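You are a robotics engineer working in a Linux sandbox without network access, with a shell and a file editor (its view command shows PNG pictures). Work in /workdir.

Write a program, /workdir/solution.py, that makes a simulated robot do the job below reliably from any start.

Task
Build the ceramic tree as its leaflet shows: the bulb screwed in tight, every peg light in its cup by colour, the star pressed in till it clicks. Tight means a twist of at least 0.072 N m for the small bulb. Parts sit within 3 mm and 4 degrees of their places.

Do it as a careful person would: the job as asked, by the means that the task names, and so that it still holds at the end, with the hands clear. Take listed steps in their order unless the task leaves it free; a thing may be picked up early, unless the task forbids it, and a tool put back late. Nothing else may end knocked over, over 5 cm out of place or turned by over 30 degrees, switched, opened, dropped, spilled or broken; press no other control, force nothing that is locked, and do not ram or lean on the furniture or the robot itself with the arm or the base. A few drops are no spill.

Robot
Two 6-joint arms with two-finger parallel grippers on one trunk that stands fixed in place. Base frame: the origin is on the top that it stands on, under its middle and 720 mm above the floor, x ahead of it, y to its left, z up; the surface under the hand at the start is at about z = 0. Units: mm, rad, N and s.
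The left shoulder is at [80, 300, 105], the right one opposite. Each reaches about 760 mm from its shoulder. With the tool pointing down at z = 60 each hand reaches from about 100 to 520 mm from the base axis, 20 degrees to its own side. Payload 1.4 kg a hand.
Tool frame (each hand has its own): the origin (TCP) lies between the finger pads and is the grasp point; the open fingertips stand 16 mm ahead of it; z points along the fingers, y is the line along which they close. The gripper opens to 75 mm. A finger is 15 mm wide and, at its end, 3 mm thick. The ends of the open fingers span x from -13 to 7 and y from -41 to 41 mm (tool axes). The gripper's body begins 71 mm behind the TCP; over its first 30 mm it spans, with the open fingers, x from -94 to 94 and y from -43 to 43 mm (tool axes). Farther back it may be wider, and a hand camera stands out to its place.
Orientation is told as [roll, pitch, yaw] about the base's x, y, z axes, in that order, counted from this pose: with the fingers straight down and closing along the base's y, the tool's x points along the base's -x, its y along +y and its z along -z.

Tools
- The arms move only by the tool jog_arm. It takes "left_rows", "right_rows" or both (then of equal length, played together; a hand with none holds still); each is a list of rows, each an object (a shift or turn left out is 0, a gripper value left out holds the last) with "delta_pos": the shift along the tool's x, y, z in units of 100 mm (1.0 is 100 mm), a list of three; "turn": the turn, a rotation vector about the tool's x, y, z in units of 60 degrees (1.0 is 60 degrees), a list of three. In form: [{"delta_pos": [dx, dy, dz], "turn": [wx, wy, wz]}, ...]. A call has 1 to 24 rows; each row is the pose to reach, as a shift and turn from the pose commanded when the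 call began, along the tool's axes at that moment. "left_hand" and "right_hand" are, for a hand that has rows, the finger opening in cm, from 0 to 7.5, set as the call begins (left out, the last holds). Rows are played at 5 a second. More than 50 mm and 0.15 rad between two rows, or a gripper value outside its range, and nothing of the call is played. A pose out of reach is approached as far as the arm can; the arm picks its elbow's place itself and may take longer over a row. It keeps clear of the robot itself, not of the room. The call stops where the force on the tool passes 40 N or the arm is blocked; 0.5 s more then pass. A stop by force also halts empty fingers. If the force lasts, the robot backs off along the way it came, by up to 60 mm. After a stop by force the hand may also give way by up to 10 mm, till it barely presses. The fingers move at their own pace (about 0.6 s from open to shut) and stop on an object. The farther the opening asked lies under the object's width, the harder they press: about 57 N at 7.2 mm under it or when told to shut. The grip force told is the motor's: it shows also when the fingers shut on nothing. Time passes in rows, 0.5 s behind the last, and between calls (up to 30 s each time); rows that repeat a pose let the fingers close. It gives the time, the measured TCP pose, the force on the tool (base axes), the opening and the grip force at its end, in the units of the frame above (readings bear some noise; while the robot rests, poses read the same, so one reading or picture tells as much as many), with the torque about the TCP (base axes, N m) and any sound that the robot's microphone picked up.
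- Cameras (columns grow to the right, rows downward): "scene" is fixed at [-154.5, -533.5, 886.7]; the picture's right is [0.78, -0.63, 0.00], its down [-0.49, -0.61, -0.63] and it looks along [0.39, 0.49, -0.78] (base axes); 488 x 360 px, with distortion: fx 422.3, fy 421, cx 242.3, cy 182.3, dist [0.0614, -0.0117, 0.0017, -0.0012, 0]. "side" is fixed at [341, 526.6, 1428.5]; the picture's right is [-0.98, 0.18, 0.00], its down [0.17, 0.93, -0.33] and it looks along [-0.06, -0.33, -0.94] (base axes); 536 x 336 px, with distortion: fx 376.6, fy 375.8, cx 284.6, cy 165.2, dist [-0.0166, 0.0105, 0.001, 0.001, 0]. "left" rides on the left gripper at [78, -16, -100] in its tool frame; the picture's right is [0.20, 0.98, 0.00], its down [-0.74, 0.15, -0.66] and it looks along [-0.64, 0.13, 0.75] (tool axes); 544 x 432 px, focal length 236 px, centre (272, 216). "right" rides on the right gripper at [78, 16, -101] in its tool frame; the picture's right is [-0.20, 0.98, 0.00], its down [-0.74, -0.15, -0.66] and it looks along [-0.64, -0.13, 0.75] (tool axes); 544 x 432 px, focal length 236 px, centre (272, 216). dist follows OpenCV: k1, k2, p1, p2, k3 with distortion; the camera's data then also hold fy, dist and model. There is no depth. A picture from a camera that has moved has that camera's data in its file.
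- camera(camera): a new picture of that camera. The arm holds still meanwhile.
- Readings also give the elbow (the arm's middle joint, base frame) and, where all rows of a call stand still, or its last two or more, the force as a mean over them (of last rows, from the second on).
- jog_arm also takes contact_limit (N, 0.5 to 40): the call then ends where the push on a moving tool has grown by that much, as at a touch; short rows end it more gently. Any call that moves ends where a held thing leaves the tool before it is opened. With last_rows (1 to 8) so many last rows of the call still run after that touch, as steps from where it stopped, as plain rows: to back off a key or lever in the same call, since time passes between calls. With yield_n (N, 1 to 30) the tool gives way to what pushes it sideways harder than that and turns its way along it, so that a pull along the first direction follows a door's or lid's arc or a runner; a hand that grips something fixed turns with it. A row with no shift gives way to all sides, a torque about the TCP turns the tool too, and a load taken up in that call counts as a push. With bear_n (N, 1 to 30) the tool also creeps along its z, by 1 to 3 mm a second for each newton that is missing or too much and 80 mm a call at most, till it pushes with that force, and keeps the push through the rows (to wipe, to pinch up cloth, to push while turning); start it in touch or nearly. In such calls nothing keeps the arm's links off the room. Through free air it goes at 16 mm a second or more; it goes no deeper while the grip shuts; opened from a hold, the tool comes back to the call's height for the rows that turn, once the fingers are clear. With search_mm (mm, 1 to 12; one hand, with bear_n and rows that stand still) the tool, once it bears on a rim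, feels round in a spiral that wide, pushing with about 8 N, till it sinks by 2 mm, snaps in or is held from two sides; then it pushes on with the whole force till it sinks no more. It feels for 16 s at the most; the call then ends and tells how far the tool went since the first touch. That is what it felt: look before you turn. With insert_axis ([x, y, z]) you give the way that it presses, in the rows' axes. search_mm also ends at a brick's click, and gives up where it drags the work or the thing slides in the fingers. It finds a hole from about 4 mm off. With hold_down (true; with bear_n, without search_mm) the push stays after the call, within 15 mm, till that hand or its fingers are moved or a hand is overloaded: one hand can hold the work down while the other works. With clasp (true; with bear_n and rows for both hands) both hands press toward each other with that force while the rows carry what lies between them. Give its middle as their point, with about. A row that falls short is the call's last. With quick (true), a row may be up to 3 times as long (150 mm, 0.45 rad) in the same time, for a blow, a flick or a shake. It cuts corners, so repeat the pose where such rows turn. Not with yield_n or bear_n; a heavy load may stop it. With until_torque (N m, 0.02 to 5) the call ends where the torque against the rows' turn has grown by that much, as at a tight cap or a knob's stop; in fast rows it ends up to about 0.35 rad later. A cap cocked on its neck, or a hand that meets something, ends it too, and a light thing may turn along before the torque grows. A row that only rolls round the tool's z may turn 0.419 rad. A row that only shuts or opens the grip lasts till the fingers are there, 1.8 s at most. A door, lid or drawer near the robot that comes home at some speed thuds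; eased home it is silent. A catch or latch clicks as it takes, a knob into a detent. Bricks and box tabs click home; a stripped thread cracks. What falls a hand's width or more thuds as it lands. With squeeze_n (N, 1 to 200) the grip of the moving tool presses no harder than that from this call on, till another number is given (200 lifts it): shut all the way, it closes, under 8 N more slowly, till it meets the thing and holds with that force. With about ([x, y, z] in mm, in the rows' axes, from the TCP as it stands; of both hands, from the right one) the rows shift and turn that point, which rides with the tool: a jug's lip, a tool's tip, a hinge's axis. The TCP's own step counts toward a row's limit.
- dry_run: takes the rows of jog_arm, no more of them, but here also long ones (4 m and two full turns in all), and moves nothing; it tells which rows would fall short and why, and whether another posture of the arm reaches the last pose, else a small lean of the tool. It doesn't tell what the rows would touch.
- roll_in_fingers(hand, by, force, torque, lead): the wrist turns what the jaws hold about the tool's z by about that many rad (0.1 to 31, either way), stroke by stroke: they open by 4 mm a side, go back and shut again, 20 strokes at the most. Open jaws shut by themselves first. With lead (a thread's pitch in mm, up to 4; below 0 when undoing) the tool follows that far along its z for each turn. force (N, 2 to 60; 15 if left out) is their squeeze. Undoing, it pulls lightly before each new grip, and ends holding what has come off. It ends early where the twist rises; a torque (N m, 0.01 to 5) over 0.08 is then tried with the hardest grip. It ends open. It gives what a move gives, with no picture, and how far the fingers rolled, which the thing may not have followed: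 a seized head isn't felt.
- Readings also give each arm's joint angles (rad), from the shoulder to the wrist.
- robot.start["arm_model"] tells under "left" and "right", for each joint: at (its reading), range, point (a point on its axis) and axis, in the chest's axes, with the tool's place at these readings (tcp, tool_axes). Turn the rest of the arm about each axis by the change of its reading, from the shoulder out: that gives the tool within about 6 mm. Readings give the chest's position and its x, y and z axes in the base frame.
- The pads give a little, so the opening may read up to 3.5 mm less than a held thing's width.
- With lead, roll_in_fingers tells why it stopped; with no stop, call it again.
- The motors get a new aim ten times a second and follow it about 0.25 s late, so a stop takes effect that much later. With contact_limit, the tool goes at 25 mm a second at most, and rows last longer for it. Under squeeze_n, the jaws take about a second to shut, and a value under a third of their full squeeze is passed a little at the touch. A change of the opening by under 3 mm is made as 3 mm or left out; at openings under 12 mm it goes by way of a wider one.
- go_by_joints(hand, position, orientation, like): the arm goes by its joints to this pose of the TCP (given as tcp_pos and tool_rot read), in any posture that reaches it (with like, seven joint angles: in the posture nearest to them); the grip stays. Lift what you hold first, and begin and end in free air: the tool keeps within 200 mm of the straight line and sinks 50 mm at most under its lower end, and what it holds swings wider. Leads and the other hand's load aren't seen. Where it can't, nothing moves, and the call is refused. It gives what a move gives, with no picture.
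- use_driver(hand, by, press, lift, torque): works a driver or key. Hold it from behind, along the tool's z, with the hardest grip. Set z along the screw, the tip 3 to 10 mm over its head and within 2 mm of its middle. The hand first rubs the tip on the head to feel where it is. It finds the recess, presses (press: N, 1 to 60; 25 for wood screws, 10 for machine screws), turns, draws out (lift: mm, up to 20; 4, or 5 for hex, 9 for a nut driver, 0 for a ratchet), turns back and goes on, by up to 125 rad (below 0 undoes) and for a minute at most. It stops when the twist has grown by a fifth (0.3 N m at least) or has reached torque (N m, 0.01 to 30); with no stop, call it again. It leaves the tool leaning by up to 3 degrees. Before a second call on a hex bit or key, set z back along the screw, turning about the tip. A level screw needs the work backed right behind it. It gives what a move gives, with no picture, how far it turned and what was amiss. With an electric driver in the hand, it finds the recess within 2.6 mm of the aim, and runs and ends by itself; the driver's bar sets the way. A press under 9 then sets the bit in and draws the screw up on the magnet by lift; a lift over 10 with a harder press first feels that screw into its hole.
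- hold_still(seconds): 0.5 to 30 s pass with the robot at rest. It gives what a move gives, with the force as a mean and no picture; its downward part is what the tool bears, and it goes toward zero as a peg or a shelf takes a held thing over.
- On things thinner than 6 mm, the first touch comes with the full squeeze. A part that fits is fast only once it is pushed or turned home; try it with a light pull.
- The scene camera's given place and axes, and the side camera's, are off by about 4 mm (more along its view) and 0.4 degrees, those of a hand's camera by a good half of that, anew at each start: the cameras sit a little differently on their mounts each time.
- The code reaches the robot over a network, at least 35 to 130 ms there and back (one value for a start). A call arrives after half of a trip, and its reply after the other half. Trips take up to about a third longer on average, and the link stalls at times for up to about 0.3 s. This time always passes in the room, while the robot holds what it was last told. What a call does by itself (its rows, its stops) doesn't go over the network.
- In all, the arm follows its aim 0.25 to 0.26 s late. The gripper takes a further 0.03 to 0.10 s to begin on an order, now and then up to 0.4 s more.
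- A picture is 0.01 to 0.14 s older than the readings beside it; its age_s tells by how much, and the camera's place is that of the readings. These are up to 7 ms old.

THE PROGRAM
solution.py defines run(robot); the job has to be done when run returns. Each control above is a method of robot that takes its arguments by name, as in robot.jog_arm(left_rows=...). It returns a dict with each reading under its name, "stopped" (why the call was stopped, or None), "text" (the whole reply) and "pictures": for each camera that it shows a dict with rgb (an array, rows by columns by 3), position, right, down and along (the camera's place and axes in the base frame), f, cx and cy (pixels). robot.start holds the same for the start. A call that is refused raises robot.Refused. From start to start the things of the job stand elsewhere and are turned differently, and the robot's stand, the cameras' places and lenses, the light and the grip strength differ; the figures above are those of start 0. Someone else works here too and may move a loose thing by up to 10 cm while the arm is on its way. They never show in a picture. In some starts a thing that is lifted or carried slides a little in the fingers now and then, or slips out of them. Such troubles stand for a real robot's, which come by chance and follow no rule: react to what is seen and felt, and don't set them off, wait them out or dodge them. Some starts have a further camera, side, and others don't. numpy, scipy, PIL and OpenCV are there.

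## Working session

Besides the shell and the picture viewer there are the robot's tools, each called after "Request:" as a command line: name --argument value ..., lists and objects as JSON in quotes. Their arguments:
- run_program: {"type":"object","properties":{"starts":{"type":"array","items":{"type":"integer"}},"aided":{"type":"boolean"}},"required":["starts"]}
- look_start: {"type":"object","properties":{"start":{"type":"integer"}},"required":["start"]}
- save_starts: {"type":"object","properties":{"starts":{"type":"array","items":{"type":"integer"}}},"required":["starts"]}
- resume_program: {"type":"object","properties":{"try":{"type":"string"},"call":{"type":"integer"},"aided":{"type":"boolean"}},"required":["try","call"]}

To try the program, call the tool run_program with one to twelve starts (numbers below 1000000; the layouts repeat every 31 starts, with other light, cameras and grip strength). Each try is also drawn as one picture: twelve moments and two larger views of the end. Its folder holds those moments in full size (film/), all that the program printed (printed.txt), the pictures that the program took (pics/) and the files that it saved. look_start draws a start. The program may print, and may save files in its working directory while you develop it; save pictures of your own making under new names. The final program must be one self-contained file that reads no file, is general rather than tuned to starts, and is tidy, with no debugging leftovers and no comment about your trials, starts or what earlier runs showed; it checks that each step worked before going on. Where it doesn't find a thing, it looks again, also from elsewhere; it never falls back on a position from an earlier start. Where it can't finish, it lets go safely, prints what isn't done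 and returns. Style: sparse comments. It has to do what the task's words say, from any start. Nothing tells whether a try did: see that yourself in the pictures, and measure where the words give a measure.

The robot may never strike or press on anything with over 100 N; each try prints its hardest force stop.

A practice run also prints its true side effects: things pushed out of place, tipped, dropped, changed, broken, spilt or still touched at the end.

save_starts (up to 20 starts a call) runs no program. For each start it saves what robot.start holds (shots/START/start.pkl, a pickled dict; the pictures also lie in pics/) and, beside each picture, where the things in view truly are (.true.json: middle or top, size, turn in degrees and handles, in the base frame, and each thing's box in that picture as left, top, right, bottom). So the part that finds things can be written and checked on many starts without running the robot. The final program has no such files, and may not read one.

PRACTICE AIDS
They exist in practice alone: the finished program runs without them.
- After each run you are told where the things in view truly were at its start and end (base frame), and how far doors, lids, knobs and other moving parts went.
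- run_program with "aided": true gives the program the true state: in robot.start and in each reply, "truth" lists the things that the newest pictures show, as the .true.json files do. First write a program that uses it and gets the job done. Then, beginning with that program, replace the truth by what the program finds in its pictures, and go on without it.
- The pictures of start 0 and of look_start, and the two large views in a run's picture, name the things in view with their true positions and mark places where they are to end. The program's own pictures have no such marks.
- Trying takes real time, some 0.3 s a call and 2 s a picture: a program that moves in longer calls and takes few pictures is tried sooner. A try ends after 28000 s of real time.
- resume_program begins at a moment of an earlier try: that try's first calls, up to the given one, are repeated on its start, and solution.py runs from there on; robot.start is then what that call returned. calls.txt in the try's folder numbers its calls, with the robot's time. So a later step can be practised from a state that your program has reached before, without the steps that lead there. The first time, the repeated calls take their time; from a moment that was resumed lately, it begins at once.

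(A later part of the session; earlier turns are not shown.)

```bash
cd /workdir && cat src/10_geom.py src/30_shapes.py src/35_room.py; cat xd.py xk.py tail.py s.sh
```

```text
"""Builds the ceramic tree: bulb, three tiers with their peg lights, star.

Lengths are in mm, angles in rad. A pose is a pair (position, rotation matrix).
"""
import contextlib
import copy
import itertools

import cv2
import numpy as np
from scipy.optimize import least_squares, linear_sum_assignment
from scipy.sparse.csgraph import dijkstra
from scipy.spatial.transform import Rotation

EX, EY, UP = np.eye(3)
DOWNWARD = np.diag([-1.0, 1.0, -1.0])
rad = np.radians
norm = np.linalg.norm


class Trouble(Exception):
    """A step didn't work out."""


# ---------------------------------------------------------------- geometry

def unit(v):
    return v / (norm(v, axis=-1, keepdims=True) + 1e-12)


def wrap(a, period=2 * np.pi):
    return (a + period / 2) % period - period / 2


def rot(w):
    return Rotation.from_rotvec(w).as_matrix()


def rotvec(R):
    return Rotation.from_matrix(R).as_rotvec()


def spin(axis, a):
    """Rotations about a coordinate axis, for any array of angles."""
    a = np.asarray(a, float)
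    i, j = (axis + 1) % 3, (axis + 2) % 3
    R = np.zeros(a.shape + (3, 3))
    R[..., axis, axis] = 1
    R[..., i, i] = R[..., j, j] = np.cos(a)
    R[..., j, i] = np.sin(a)
    R[..., i, j] = -R[..., j, i]
    return R


def apply(R, v):
    return (R @ np.asarray(v, float)[..., None])[..., 0]


def compose(a, b):
    return a[0] + apply(a[1], b[0]), a[1] @ b[1]


def invert(a):
    Rt = np.swapaxes(a[1], -1, -2)
    return -apply(Rt, a[0]), Rt


def shifted(pose, d):
    return pose[0] + d, pose[1]


def nudged(pose, twist):
    return pose[0] + twist[:3], rot(twist[3:]) @ pose[1]


def gap(a, b):
    """The twist that takes pose b to pose a."""
    return np.r_[a[0] - b[0], rotvec(a[1] @ b[1].T)]


def carry(d):
    """Maps a twist about one point to the same twist about a point d away."""
    A = np.eye(6)
    A[:3, 3:] = np.cross(np.eye(3), d).T
    return A


def standing(p, yaw=0.0):
    return np.array(p, float), spin(2, yaw)


def pointing(axis):
    """A frame whose z is the given axis and whose y is level."""
    return spin(2, np.arctan2(axis[1], axis[0])) @ spin(1, np.arccos(np.clip(axis[2], -1, 1)))


def yaw_of(R):
    return np.arctan2(R[1, 0] - R[0, 1], R[0, 0] + R[1, 1])


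def angle(a, b=UP):
    return np.arccos(np.clip(a @ b, -1, 1))


def heading(a):
    return np.stack([np.cos(a), np.sin(a), 0 * np.asarray(a)], -1)


# ---------------------------------------------------------------- kinematics

LINKS = np.array([[20, 0, 0], [0, 0, 264], [-60, 0, 245], [0, 0, 74], [0, 0, 0], [44, 0, 166.3]])
AXES = (2, 1, 1, 1, 0, 2)
LOWEST = np.array([-2.2, -1.535, 0.4, -1.535, -1.535, -2.059])
HIGHEST = np.array([2.2, 2.059, 3.054, 1.535, 1.535, 2.059])


def chain(base, q):
    """The points of the six joints and the TCP, and the six link frames."""
    points, frames, R = [base + 0 * q[..., :3]], [], np.eye(3)
    for j in range(6):
        R = R @ spin(AXES[j], q[..., j])
        frames.append(R)
        points.append(points[-1] + R @ LINKS[j])
    return points, frames


def forward(base, q):
    points, frames = chain(base, q)
    return points[6], frames[5]


def jacobian(base, q):
    points, frames = chain(base, q)
    axes = np.array([R[:, a] for R, a in zip(frames, AXES)])
    return np.vstack([np.cross(axes, points[6] - np.array(points[:6])).T, axes.T])


def inverse(base, pose):
    """Elbow-up joint angles; nan where the pose is too far."""
    wrist = pose[0] - pose[1] @ LINKS[5] - base
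    swing = np.arctan2(wrist[..., 1], wrist[..., 0])
    M = spin(2, -swing) @ pose[1]
    pitch = np.arctan2(M[..., 0, 2], M[..., 2, 2]) % (2 * np.pi)
    r = np.hypot(wrist[..., 0], wrist[..., 1]) - LINKS[0, 0] - LINKS[3, 2] * np.sin(pitch)
    z = wrist[..., 2] - LINKS[3, 2] * np.cos(pitch)
    upper, fore = norm(LINKS[1]), norm(LINKS[2])
    c = (r * r + z * z - upper ** 2 - fore ** 2) / (2 * upper * fore)
    bend = np.arccos(np.where(np.abs(c) <= 1, c, np.nan))
    shoulder = np.arctan2(r, z) - np.arctan2(fore * np.sin(bend), upper + fore * np.cos(bend))
    elbow = bend - np.arctan2(LINKS[2, 0], LINKS[2, 2])
    return np.stack([swing, shoulder, elbow, pitch - shoulder - elbow,
                     -np.arcsin(np.clip(M[..., 1, 2], -1, 1)), np.arctan2(M[..., 1, 0], M[..., 1, 1])], -1)


def leeway(q):
    """How far the joints are from their ends; -1 where there is no solution."""
    return np.nan_to_num(np.minimum(q - LOWEST, HIGHEST - q).min(-1), nan=-1.0)


def weight_torque(base, q):
    """The torque (N m) that the arm's own weight puts on each joint."""
    P, frames = chain(base, q)
    masses = (0, 1.4, 1.0, 0.45, 0.4, 0.8)
    middles = [P[1], (P[1] + P[2]) / 2, (P[2] + P[3]) / 2, (P[3] + P[4]) / 2,
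               P[4] + 20 * frames[4][..., 2], P[6] - frames[5] @ np.array([30.0, 0, 95])]
    torques = []
    for j in range(6):
        lever = sum(m * (c - P[j]) for m, c in zip(masses[j:], middles[j:])) * 9.81e-3
        axis = frames[j][..., AXES[j]]
        torques.append(axis[..., 1] * lever[..., 0] - axis[..., 0] * lever[..., 1])
    return np.stack(torques, -1)


# ---------------------------------------------------------------- shapes

BOARD_TOP = 10.0


def lathe(profile):
    return np.vstack([circle(r, z, 28) for r, z in profile])


def outline(pieces, view, pose):
    """Edge rows on the silhouette of convex pieces, each given as (corners, colour)."""
    hulls, rows = [], [np.zeros((0, 9))]
    for corners, colour in pieces:
        pixels = view.project(pose[0] + corners @ pose[1].T).astype('f4')
        if abs(pixels).max() > 1500:
            continue
        order = cv2.convexHull(pixels, clockwise=True, returnPoints=False)[:, 0]
        hulls.append(pixels[order])
        loop = corners[np.r_[order, order[0]]]
        marks = np.r_[0, np.cumsum(norm(np.roll(hulls[-1], -1, 0) - hulls[-1], axis=1))]
        at = np.arange(0.5, marks[-1], 1.5)
        points = np.stack([np.interp(at, marks, c) for c in loop.T], 1)
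        tangents = unit(np.diff(loop, axis=0))[np.searchsorted(marks, at) - 1]
        rows.append(np.c_[points, tangents, np.tile([colour, SEEN, np.inf], (len(at), 1))])
    for k in range(len(hulls)):
        pixels = view.project(pose[0] + rows[k + 1][:, :3] @ pose[1].T)
        for hull in hulls[:k] + hulls[k + 1:]:
            out = unit(np.roll(hull, -1, 0) - hull)[:, ::-1] * [-1, 1]
            clear = ((pixels[:, None] - hull) * out).sum(2).max(1) > 1.2
            rows[k + 1], pixels = rows[k + 1][clear], pixels[clear]
    return np.vstack(rows)


class Box:
    def __init__(self, *half):
        self.half = np.array(half, float)
        self.reach = norm(self.half)

    def distance(self, points):
        d = abs(points) - self.half
        return norm(np.maximum(d, 0), axis=-1) + np.minimum(d.max(-1), 0)


class Board(Box):
    """A wooden board with a rack of peg holes."""

    def __init__(self, half, holes):
        super().__init__(*half, BOARD_TOP)
        self.holes = np.array(holes, float)

    def edges(self, view, pose):
        eye = (view.eye[0] - pose[0]) @ pose[1]
        rows = [curve(circle(3.15, 21, 10, (*hole, 0)), DIM, WOOD, 3) for hole in self.holes]
        for k in range(4):
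            out, along = heading(k * np.pi / 2), heading((k + 1) * np.pi / 2)
            wide, long = self.half[k % 2], self.half[1 - k % 2]
            z = 1.8 if eye @ out > wide else BOARD_TOP - 0.5
            points = wide * out + np.arange(9 - long, long - 6, 6)[:, None] * along + z * UP
            rows.append(curve(points, WOOD, TABLE)[1:-1])
        return np.vstack(rows)


class Round:
    """A shape turned about z, from its profile of (radius, z)."""

    def __init__(self, profile):
        self.height = profile[-1][1]
        self.profile = np.array([(0, profile[0][1]), *profile, (0, self.height)], float)
        self.reach, self.radius = norm(self.profile, axis=1).max(), self.profile[:, 0].max()

    def distance(self, points):
        r, z = np.hypot(points[:, 0], points[:, 1]), points[:, 2]
        offsets, sides = np.c_[r, z][:, None] - self.profile[:-1], np.diff(self.profile, axis=0)
        along = np.clip((offsets * sides).sum(-1) / (sides * sides).sum(-1), 0, 1)
        inside = r < np.interp(z, self.profile[1:-1, 1], self.profile[1:-1, 0], -1, -1)
        return norm(offsets - along[..., None] * sides, axis=-1).min(1) * np.where(inside, -1, 1)


class Stand(Round):
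    def __init__(self):
        super().__init__([(50, 0), (50, 8), (39, 30), (28, 30.3), (28, 46)])
        self.ring = lathe([(28.07, 30.3), (28.07, 42.4), (26.1, 44.4)])

    def edges(self, view, pose):
        return np.vstack([outline([(self.ring, PALE)], view, pose),
                          curve(circle(22.75, 44.4, 60), DARK | DIM | GREY, PALE)])


# A part's origin is at its foot. It is gripped at the height waist, where it is width wide, with the
# fingertips above shoulder. It looks the same after 1 / turns of a full turn.

class Lamp(Round):
    turns, weight = 36, 0.0

    def __init__(self, name, colour, stem, glass, middle, waist, squeeze):
        super().__init__(stem + glass)
        self.name, self.colour, self.middle, self.waist, self.squeeze = name, colour, middle, waist, squeeze
        self.shades = colour | RUST * (colour == ORANGE)
        self.stem_shades = PALE | GREY if colour == CREAM else self.shades
        self.width = self.narrowest = 2 * self.radius
        self.shoulder = stem[-1][1] + 2
        self.stem, self.body = lathe(stem), [lathe(glass)]
        self.spheres = np.array([(0, 0, z, self.width / 2 + 1) for z in np.linspace(5, self.height - 5, 4)])

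    def edges(self, view, pose):
        return outline([(self.body[0], self.shades), (self.stem, self.stem_shades)], view, pose)


class Bundle:
    """Stands in for a lying lamp that is gripped from any side, even by its ends."""
    turns, shoulder = 36, 1.5

    def __init__(self, lamp, width):
        self.width, self.radius, self.narrowest, self.waist = width, width / 2, lamp.width, lamp.radius


class Star(Box):
    """The star, as it is gripped by its faces or, when it lies flat, by two of its tips."""
    name, colour, turns, weight = 'star', YELLOW, 2, 0.0
    middle, shoulder, height, squeeze = 36.1, 24.0, 60.5, 40

    def __init__(self, closing, waist, width):
        super().__init__(24, 6, 30)
        self.closing, self.waist, self.width, self.narrowest = closing, waist, width, width
        self.reach, self.radius, self.body = 66, 18, [lathe([(2.2, 0), (3, 0.8), (3, 12)]), lathe([(4.5, 12), (4.5, 24)])]
        for k in range(5):
            turns = (k + np.array([-0.5, 0, 0.5])) * 2 * np.pi / 5
            kite = [(r * np.sin(a), r * np.cos(a)) for r, a in zip((12.1, 24.4, 12.1), turns)] + [(0, 0)]
            self.body.append(np.array([(x, y, self.middle + z) for x, z in kite for y in (-5.2, 5.2)]))
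        self.spheres = np.array([(0, 0, self.middle, 25), (0, 0, 6, 7)])

    def distance(self, points):
        return super().distance(points - 30 * UP)

    def edges(self, view, pose):
        return outline([(piece, self.colour) for piece in self.body], view, pose)


class Tier(Round):
    """A green cone with a scalloped white rim, a neck, and cups for peg lights."""
    colour, middle, squeeze = GREEN, 20, 25

    def __init__(self, name, rim, scallop, shoulder, neck, cups):
        outer = 1.07 * rim
        super().__init__([(outer, 0), (outer, 6), shoulder, (neck[0], shoulder[1] + 0.1), neck])
        self.name, self.rim, self.weight = name, rim, (rim / 65) ** 2
        self.width = self.narrowest = 2 * neck[0]
        self.waist, self.shoulder = neck[1] - 6, shoulder[1] + 1.5
        self.turns, self.ring, self.brim = cups
        self.cups = circle(self.ring, self.brim, self.turns)
        self.cup = Round([(7, 0), (7, self.brim)])
        self.lips = np.array([circle(5.3, -0.5, 8, cup) for cup in self.cups])
        self.body = [lathe([(rim - scallop / 2, 5), shoulder]), lathe([(neck[0], shoulder[1]), neck])]
        self.neck = lathe([(neck[0], shoulder[1]), (neck[0], neck[1] - 1.5), (neck[0] - 1.5, neck[1])])
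        a = (np.arange(168) + 0.5) * 2 * np.pi / 168
        lobes = curve((rim - scallop * (1 - abs(np.cos(6 * a))))[:, None] * heading(a) + 5.2 * UP, GREEN, PALE)
        mouths = [curve(circle(3.0, -1.2, 12, cup), GREY | DARK | DIM, PALE, 3) for cup in self.cups]
        self.marks = np.vstack([lobes[abs(np.cos(6 * a)) > 0.2], *mouths])
        rings = [circle(r, 10, 1 + int(r / 2.2)) for r in np.arange(outer - 10, 0, -22)]
        self.spheres = np.array([(*p, 12) for p in np.vstack(rings)] + [(0, 0, 35, shoulder[0] + 5)])

    def distance(self, points):
        sector = 2 * np.pi / self.turns
        nearest = np.round(np.arctan2(points[:, 1], points[:, 0]) / sector) * sector
        return np.minimum(super().distance(points), self.cup.distance(points - self.ring * heading(nearest)))

    def edges(self, view, pose):
        return np.vstack([self.marks, outline([(self.neck, GREEN)], view, pose)])


WORK_BOARD = Board((155, 225), [(-85, 40 * k - 30) for k in range(6)])
PARTS_BOARD = Board((150, 150), [(-100, 125 - 40 * k) for k in range(7)])
STAND, STAR, STAR_TIPS = Stand(), Star(EY, 38.0, 10.4), Star(EX, 43.6, 46.4)
BULB = Lamp('bulb', CREAM, [(3, 0), (5.2, 2.3), (5.2, 12)],
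            [(8.7, 12.5), (11, 19.7), (11.2, 32.5), (8.2, 43), (3, 49.5)], 29, 29, 15)
RED_PEG, YELLOW_PEG, BLUE_PEG, ORANGE_PEG = (
    Lamp(f'{name} peg light', colour, [(1.5, 0), (2.45, 1.3), (2.5, 9)],
         [(5.85, 9.1), (6.1, 14), (6.25, 19.3), (4, 26.5), (1, 33)], 18.5, 20, 10)
    for name, colour in (('red', RED), ('yellow', YELLOW), ('blue', BLUE), ('orange', ORANGE)))
LARGE = Tier('large tier', 91.67, 11.0, (31, 50), (23.7, 66), (6, 84.0, 21.4))
MEDIUM = Tier('medium tier', 68.12, 8.08, (24, 48), (17.8, 62), (4, 58.7, 24.6))
SMALL = Tier('small tier', 43.91, 5.0, (11.5, 52), (10.8, 66), (3, 33.7, 30.6))

# The leaflet: each tier, its height and turn on the stand, and its lights.
LEAFLET = ((LARGE, 30, -90, (RED_PEG, YELLOW_PEG) * 3), (MEDIUM, 80, -60, (BLUE_PEG,) * 4),
           (SMALL, 126, -90, (ORANGE_PEG,) * 3))
PEG_STEM, STAR_STEM, COLLAR = 9.0, 12.0, 16.0
BULB_LOOSE, BULB_HOME = 41.0, 33.0  # the height of its foot in the stand
TIGHT = 0.072  # N m
PARTS = [BULB, STAR] + [shape for tier, *_, pegs in LEAFLET for shape in (tier, *pegs)]


# ---------------------------------------------------------------- the room

FAR = 40.0  # clearances are only told apart below this
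HOVER, STAR_LIFT = 30.0, 20.0
GRIPS = spin(2, rad(np.arange(0, 360, 10))[:, None]) @ spin(1, rad(np.arange(-90, 91, 7.5))) @ DOWNWARD
VERTICAL = 12  # the tilt, among GRIPS, that runs along the part's axis


class Thing:
    def __init__(self, shape, pose, seat=None):
        self.shape, self.pose, self.seat = shape, pose, seat
        self.lost = self.sure = False  # not where it was; seen well enough to be gripped
        self.snags = np.zeros((2, *GRIPS.shape[:2]))  # by arm and grip, a cost for those that failed on it

    def point(self, z):
        return self.pose[0] + z * self.pose[1][:, 2]


class Seat:
    """A place for a part, depth deep in a host or, with no host, in the open. It is clear at the height lift."""

    def __init__(self, host, place, depth=3.0, lift=HOVER):
        self.host, self.place, self.depth, self.lift = host, place, depth, lift

    def pose(self):
        return compose(self.host.pose, self.place) if self.host else self.place


def hand_spheres(opening, sign):
    """Spheres (x, y, z, radius) in the tool's frame that cover fingers, body and camera."""
    spheres = []
    for z in (14.3, 11, 6.5, 1, -6, -14, -23, -33, -44, -55):
        r = np.interp(z, (-58, -40, -20, 0, 16), (28, 20, 11, 6, 3)) / 2
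        back = np.interp(z, (-52, -40, -30, 0, 16), (-94, -65, -50, -20, -6))
        for x in np.linspace(back + r, 6 - r, 4 if z > 0 else 5):
            spheres += [(x, side * (opening / 2 + r), z, r) for side in (-1, 1)]
    spheres += [(x, y, z, 19) for x in (-79, -56, -33, -10) for y in (-28, 0, 28) for z in (-70, -95)]
    spheres += [(-44, 0, -125, 36), (90, -16 * sign, -114, 23), (55, -10 * sign, -115, 12), (25, 0, -115, 12)]
    return np.array(spheres)


def arm_spheres(arm, q, hand):
    """Middles and radii of the hand's spheres, then of wrist, forearm and, last, three on the upper arm."""
    P, frames = chain(0, arm.bent(q))
    limbs = [P[4], P[3]] + [P[2] + u * (P[3] - P[2]) for u in (0, 0.25, 0.5, 0.75)]
    limbs += [P[1] + u * (P[2] - P[1]) for u in (0.25, 0.5, 0.75)]
    middles = np.concatenate([P[6][..., None, :] + hand[:, :3] @ np.swapaxes(frames[5], -1, -2), np.stack(limbs, -2)], -2)
    return arm.footing()[0] + middles @ arm.footing()[1].T, np.r_[hand[:, 3], 55, 45, 55, 40, 38, 38, 36, 36, 36]


def own_gap(arm, q):
    """How far the hand keeps from where the robot stops it short of its arm's foot and upper arm."""
    P, frames = chain(0, q)
    hand = np.array([(-8, 0, 3, 35), (-26, 0, -59, 59), (-63, 0, -70, 56), (85, -18 * arm.sign, -109, 27), (-47, 0, -149, 40)])
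    middles = P[6][..., None, None, :] + apply(frames[5][..., None, None, :, :], hand[:, None, :3])
    foot = np.array([(6, y, -68) for y in (-80, -40, 0, 40, 80)])
    upper = P[1][..., None, None, :] + apply(frames[1][..., None, None, :, :], np.outer(range(4), (-5, 0, 39)))
    gaps = np.concatenate([norm(middles - foot, axis=-1) - 25, norm(middles - upper, axis=-1) - 38], -1)
    return (gaps - hand[:, 3:]).min((-1, -2)) - 10


class Room:
    """What stands on the table, and how close an arm comes to it."""

    def __init__(self, arms, boards):
        self.arms, self.boards, self.parts = arms, boards, []
        self.built = {}  # the seats on the tree, and the shape that each takes
        self.mirages = []  # places where a close look showed no part after all
        work, spare = boards
        self.stand = Thing(STAND, compose(work.pose, standing([-60, -158, BOARD_TOP])))
        self.leaflet = Thing(Box(30, 255, 290), compose(work.pose, (np.array([220.0, -241, 0]), spin(1, rad(20)))))
        self.table = Thing(Box(407, 628, 100), compose(work.pose, standing([-12, -236, -100])))
        self.furniture = [self.stand, Thing(Box(66, 66, 10), self.stand.pose), self.leaflet,
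                          Thing(Round([(60, 0), (60, 900)]), standing([0, 0, 0]))]
        racks_and_holders = [(work, (-85, 70), (12, 112, 21)), (spare, (-100, 5), (12, 132, 21)),
                             (spare, (-20, -70), (14, 14, 24.5)), (spare, (60, -70), (10, 10, 24))]
        walls_and_cupboards = [(work, (445, -240), (50, 900, 900)), (work, (180, 580), (300, 200, 230)),
                               (work, (170, -1100), (300, 200, 900))]
        for board, middle, half in racks_and_holders + walls_and_cupboards:
            self.furniture.append(Thing(Box(*half), compose(board.pose, standing([*middle, 0]))))
        for arm in arms:
            foot = standing(arm.footing()[0] * [1, 1, 0])
            self.furniture += [Thing(Box(37, 101, 20), foot), Thing(Round([(45, 0), (45, 150)]), foot)]
        self.fixed = [*boards, *self.furniture, self.table]
        self.racks = [Seat(board, standing([*hole, 12]), PEG_STEM) for board in boards for hole in board.shape.holes]
        self.holders = {BULB: [Seat(spare, standing([-20, -70, 12]), 12.5)],
                        STAR: [Seat(spare, standing([60, -70, 12], a), STAR_STEM, STAR_LIFT) for a in rad([90, 135, 0, 45])]}

    def floor(self, point):
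        return BOARD_TOP * any(all(abs((point - b.pose[0]) @ b.pose[1])[:2] < b.shape.half[:2]) for b in self.boards)

    def on_table(self, point):
        beneath = point * [1, 1, 0] - 100 * UP
        return self.gap_at(beneath, [self.table]) < -12 and self.gap_at(point, [self.leaflet]) > -15

    def off_tree(self, point):
        """How far a point lies outside the ground that the tree will cover."""
        return norm((point - self.stand.pose[0])[:2]) - LARGE.radius

    def stores(self, shape):
        """The empty racks or holder for a part."""
        seats = self.holders.get(shape, self.racks * isinstance(shape, Lamp))
        return [seat for seat in seats if self.filling(seat) is None]

    def empty_seats(self, shape):
        return [seat for seat, wanted in self.built.items() if wanted is shape and self.filling(seat) is None]

    def filling(self, seat):
        return next((part for part in self.parts if part.seat is seat and not part.lost), None)

    def known(self, shape):
        return [part for part in self.parts if part.shape is shape and not part.lost]

    def enter(self, part):
        """Notes a part that was found; it stands for the nearest lost one of its shape."""
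        def apart(other):
            return norm(other.point(part.shape.middle) - part.point(part.shape.middle))

        ghost = min((other for other in self.parts if other.shape is part.shape and other.lost), key=apart, default=None)
        if ghost and apart(ghost) < 15:
            ghost.pose, ghost.seat, ghost.lost = part.pose, part.seat, False
        else:
            self.parts = [other for other in self.parts if other is not ghost] + [part]

    def distances(self, middles, radii, things):
        """The gap between the spheres and each of the things."""
        gaps = np.full(middles.shape[:-2] + (len(things),), FAR)
        for k, thing in enumerate(things):
            offsets = middles - thing.pose[0]
            near = np.einsum('...i,...i', offsets, offsets) < (thing.shape.reach + radii + FAR) ** 2
            if near.any():
                d = np.full(near.shape, np.inf)
                d[near] = thing.shape.distance(offsets[near] @ thing.pose[1])
                gaps[..., k] = np.minimum((d - radii).min(-1), FAR)
        return gaps

    def gap_at(self, points, things):
        points = np.reshape(points, (-1, 3))
        return self.distances(points, np.zeros(len(points)), things).min(initial=FAR)

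    def clearances(self, arm, q, hand):
        """The arm's gaps to the things, to the other arm, parked, and to itself."""
        middles, radii = arm_spheres(arm, q, hand)
        other = self.arms[arm is self.arms[0]]
        others, sizes = arm_spheres(other, mirrored(PARKED, other), hand_spheres(40, other.sign)[::4])
        big = np.r_[np.flatnonzero(radii[:-9] > 11.5)[::-2], -9:-3]
        across = norm(middles[..., big, None, :] - others, axis=-1) - radii[big, None] - sizes - 45
        gaps = self.distances(middles[..., :-3, :], radii[:-3], self.fixed + self.parts)
        return np.concatenate([gaps, np.minimum(np.stack([across.min((-1, -2)), own_gap(arm, q)], -1), FAR)], -1)

    def in_sight(self, eye, point, skip=None):
        ray = point + np.arange(14, min(250, norm(eye - point)), 5)[:, None] * unit(eye - point)
        return self.gap_at(ray, [thing for thing in self.fixed + self.parts if thing is not skip and not thing.lost]) > 1


def _n(j): return j.robot.count()
_print=print;_said=[]
def print(*a,**k):
    s=' '.join(str(x) for x in a)
    if k.get('file') or any(w in s for w in('not finished','calls ')): _print(s[:200],**k)
    elif any(w in s for w in('TROUBLE','FETCH','SEARCH','thud','crack')) and len(_said)<9: _said.append(s);_print(s[:75])
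    if not globals().get('__name__')=='old':
        with open('trace.txt','a') as f: f.write(s+'\n')
    else: _print(s)
def _desc(p):
    c=p.point(p.shape.height/2);a=p.pose[1][:,2];t=np.degrees(angle(a))
    return f"{p.shape.name[:3]}{p.shape.name.split()[-1][:1]}({c[0]:.0f},{c[1]:.0f},{c[2]:.0f}"+(' S' if p.seat else f" T{t:.0f}")+')'
def _tw(t): return '['+' '.join(f'{x:.1f}' for x in t[:3])+'|'+' '.join(f'{x:.1f}' for x in np.degrees(t[3:]))+']'
def _wrap(cls,name,before=None,after=None):
    f=getattr(cls,name)
    def g(s,*a,**k):
        c=before(s,*a,**k) if before else None
        r=f(s,*a,**k)
        if after: after(s,c,r,*a,**k)
        return r
    setattr(cls,name,g)
_wrap(Job,'survey',after=lambda s,c,r:print('survey',_n(s),len(s.room.parts),' '.join(_desc(p) for p in s.room.parts)))
_wrap(Job,'take',before=lambda s,arm,part,grip,*a:print(f'#{_n(s)} TAKE',arm.side,_desc(part),'az',grip[0]*10,'tilt',grip[1]*7.5-90),
      after=lambda s,c,r,arm,*a:print('   width',arm.width))
_wrap(Job,'measure_held',before=lambda s,arm,v:arm.held.pose,
      after=lambda s,c,r,arm,v:print(f'   #{_n(s)} held',_tw(carry(PAD-c[0])@gap(arm.held.pose,c)),agreement(arm.held.shape,arm.held.pose,v.from_tool(),.7)))
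_wrap(Job,'locate',before=lambda s,host,v:host.pose,after=lambda s,c,r,host,v:print('   host',_tw(gap(r,c)),agreement(host.shape,r,v,.7),round(np.degrees(yaw_of(r[1])),1)))
_wrap(Job,'put',before=lambda s,arm,seat:print(f'#{_n(s)} PUT',arm.side,seat.pose()[0].round(),'built' if seat in s.room.built else 'relay'))
_wrap(Job,'lower',after=lambda s,c,r,arm,seat,goal:print(f'   #{_n(s)} down',_tw(arm.miss(goal,arm.held.pose[0]))))
_RIM=[None]
_wrap(Job,'feel_in',before=lambda s,arm,rim,d:_RIM.__setitem__(0,rim),after=lambda s,c,r,*a:print('   IN',r[:2].round(1)))
_wrap(Arm,'dip',before=lambda s,p,d,f=0:s.miss(_RIM[0],p)[:3].round(1),after=lambda s,c,r,p,d,f=0:print('   up') if d<0 else print(f'   dip{f}',*([c] if not f else []),s.miss(_RIM[0],p)[:3].round(1)))
_wrap(Job,'lay_down',before=lambda s,*a:print(f'#{_n(s)} LAYDOWN'))
_wrap(Job,'check',after=lambda s,c,r,arm,part,seat:print(f'   #{_n(s)} check',_tw(s.off),s.value) if seat.host else 0)
_wrap(Job,'recover',before=lambda s,t:print(f'#{_n(s)} TROUBLE',t,*((_tw(s.off),s.value) if 'sit right' in str(t) else ())))
_wrap(Job,'straighten',before=lambda s,t:print(f'#{_n(s)} STRAIGHT',_tw(gap(t.seat.pose(),t.pose))))
_wrap(Arm,'bear',after=lambda s,c,r,f:print('   bear',f,s.pose()[0].round(1),s.reply[s.side+'_wrist_force']))
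_wrap(Job,'fetch',before=lambda s,p:print(f'#{_n(s)} FETCH',_desc(p)))
_wrap(Job,'inspect',after=lambda s,c,r:print(f'#{_n(s)} inspected',[_desc(p) for p in s.room.parts if p.lost]))
_wrap(Job,'search',before=lambda s,shape:print(f'#{_n(s)} SEARCH',shape.name))
def _note(s,c,r,reply):
    for k in reply:
        if 'sound' in k or 'hear' in k: print('   SOUND',s.robot.count(),reply[k])
_wrap(Arm,'note',after=_note)
_wrap(Job,'examine',before=lambda s,p:print(f'#{_n(s)} EXAMINE',_desc(p)),after=lambda s,c,r,p:print('   found',[_desc(x) for x in s.room.known(p.shape) if not x.seat]))
def _state(j):
    def th(t): return t and (t.shape.name,t.pose,'built' if t.seat in j.room.built else 'store' if t.seat else None,t.lost)
    A=[dict({k:copy.deepcopy(v) for k,v in a.__dict__.items() if k not in('robot','reply','held')},held=th(a.held)) for a in j.arms]
    c=j.calibration
    return copy.deepcopy(dict(arms=A,values=c.values,information=c.information,guesses=c.guesses,parts=[th(p) for p in j.room.parts],busy=j.busy and j.busy.side))
def _restore(robot,S):
    def th(t):
        if not t: return None
        p=Thing([s for s in PARTS if s.name==t[0]][0],t[1]);p.kind=t[2];p.lost=t[3];p.sure=True;return p
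    init=Arm.__init__;todo=list(S['arms'])
    def make(a,robot,side): a.__dict__.update(todo.pop(0));a.robot=robot;a.held=th(a.held);a.reply=robot.start
    Arm.__init__=make;j=Job(robot);Arm.__init__=init
    B=[Thing(WORK_BOARD,S['guesses'][0]),Thing(PARTS_BOARD,S['guesses'][1])];c=j.calibration=Calibration(j.arms,B);c.information=S['information'];c.adopt(S['values'],[])
    j.room=Room(j.arms,B);j.room.parts=[th(t) for t in S['parts']];j.busy=next((a for a in j.arms if a.side==S['busy']),None)
    for p in j.room.parts:
        if p.kind=='store': p.seat=min(j.room.racks+sum(j.room.holders.values(),[]),key=lambda s:norm(s.pose()[0]-p.pose[0]))
    fill=Room.filling
    def filling(room,seat):
        for p in room.parts:
            if getattr(p,'kind',0)=='built' and p.seat is None and norm(p.pose[0]-seat.pose()[0])<9 and seat in room.built and p.shape is j.wanted: p.seat=seat;p.kind=None
        return fill(room,seat)
    Room.filling=filling;j.survey=lambda:None
    inst=j.install
    def install(shape,seats): j.wanted=shape;inst(shape,seats)
    j.install=install
    return j
CK={}
for _m in('take','put','tighten'): _wrap(Job,_m,before=lambda s,*a:CK.__setitem__(_n(s),_state(s)))
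import pickle, time, traceback, copy
np.set_printoptions(precision=2, suppress=True, linewidth=200)
class Rec:
    offset = 0
    def count(s): return len(s.log) + s.offset
    def __init__(s, r): s.r = r; s.start = r.start; s.Refused = r.Refused; s.log = []
    def __getattr__(s, n):
        def f(**k):
            try: o = getattr(s.r, n)(**k)
            except s.Refused as e: s.log.append((n, k, str(e))); raise
            c = dict(o)
            if c.get('pictures'): c['pictures'] = {h: dict(p, rgb=cv2.imencode('.png', p['rgb'])[1]) for h, p in c['pictures'].items()}
            s.log.append((n, k, c)); return o
        return f
_run = run
def run(robot):
    if type(robot).__name__ == 'Replay': return _run(robot)
    r = Rec(robot)
    try: _run(r)
    except Exception: traceback.print_exc(file=__import__('sys').stdout)
    finally:
        print('calls', len(r.log), 'pics', sum(l[0] == 'camera' for l in r.log), 'cpu', round(time.process_time()))
        pickle.dump(globals().get('CK'), open('ckpt.pkl', 'wb'))
        pickle.dump(dict(start=r.start, log=r.log), open('rec.pkl', 'wb'))
s() { awk -v a=$3 -v b=$4 '{if(match($0,/#[0-9]+/)){n=substr($0,RSTART+1,RLENGTH-1)+0}; if(n>=a&&n<=b)print}' runs/$1_start$2/trace.txt | cut -c1-105 | sed 's/^ *//' | paste -sd';' | sed -E 's/;(#[0-9]+ (PUT|TAKE))/\n\1/g'; }
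```

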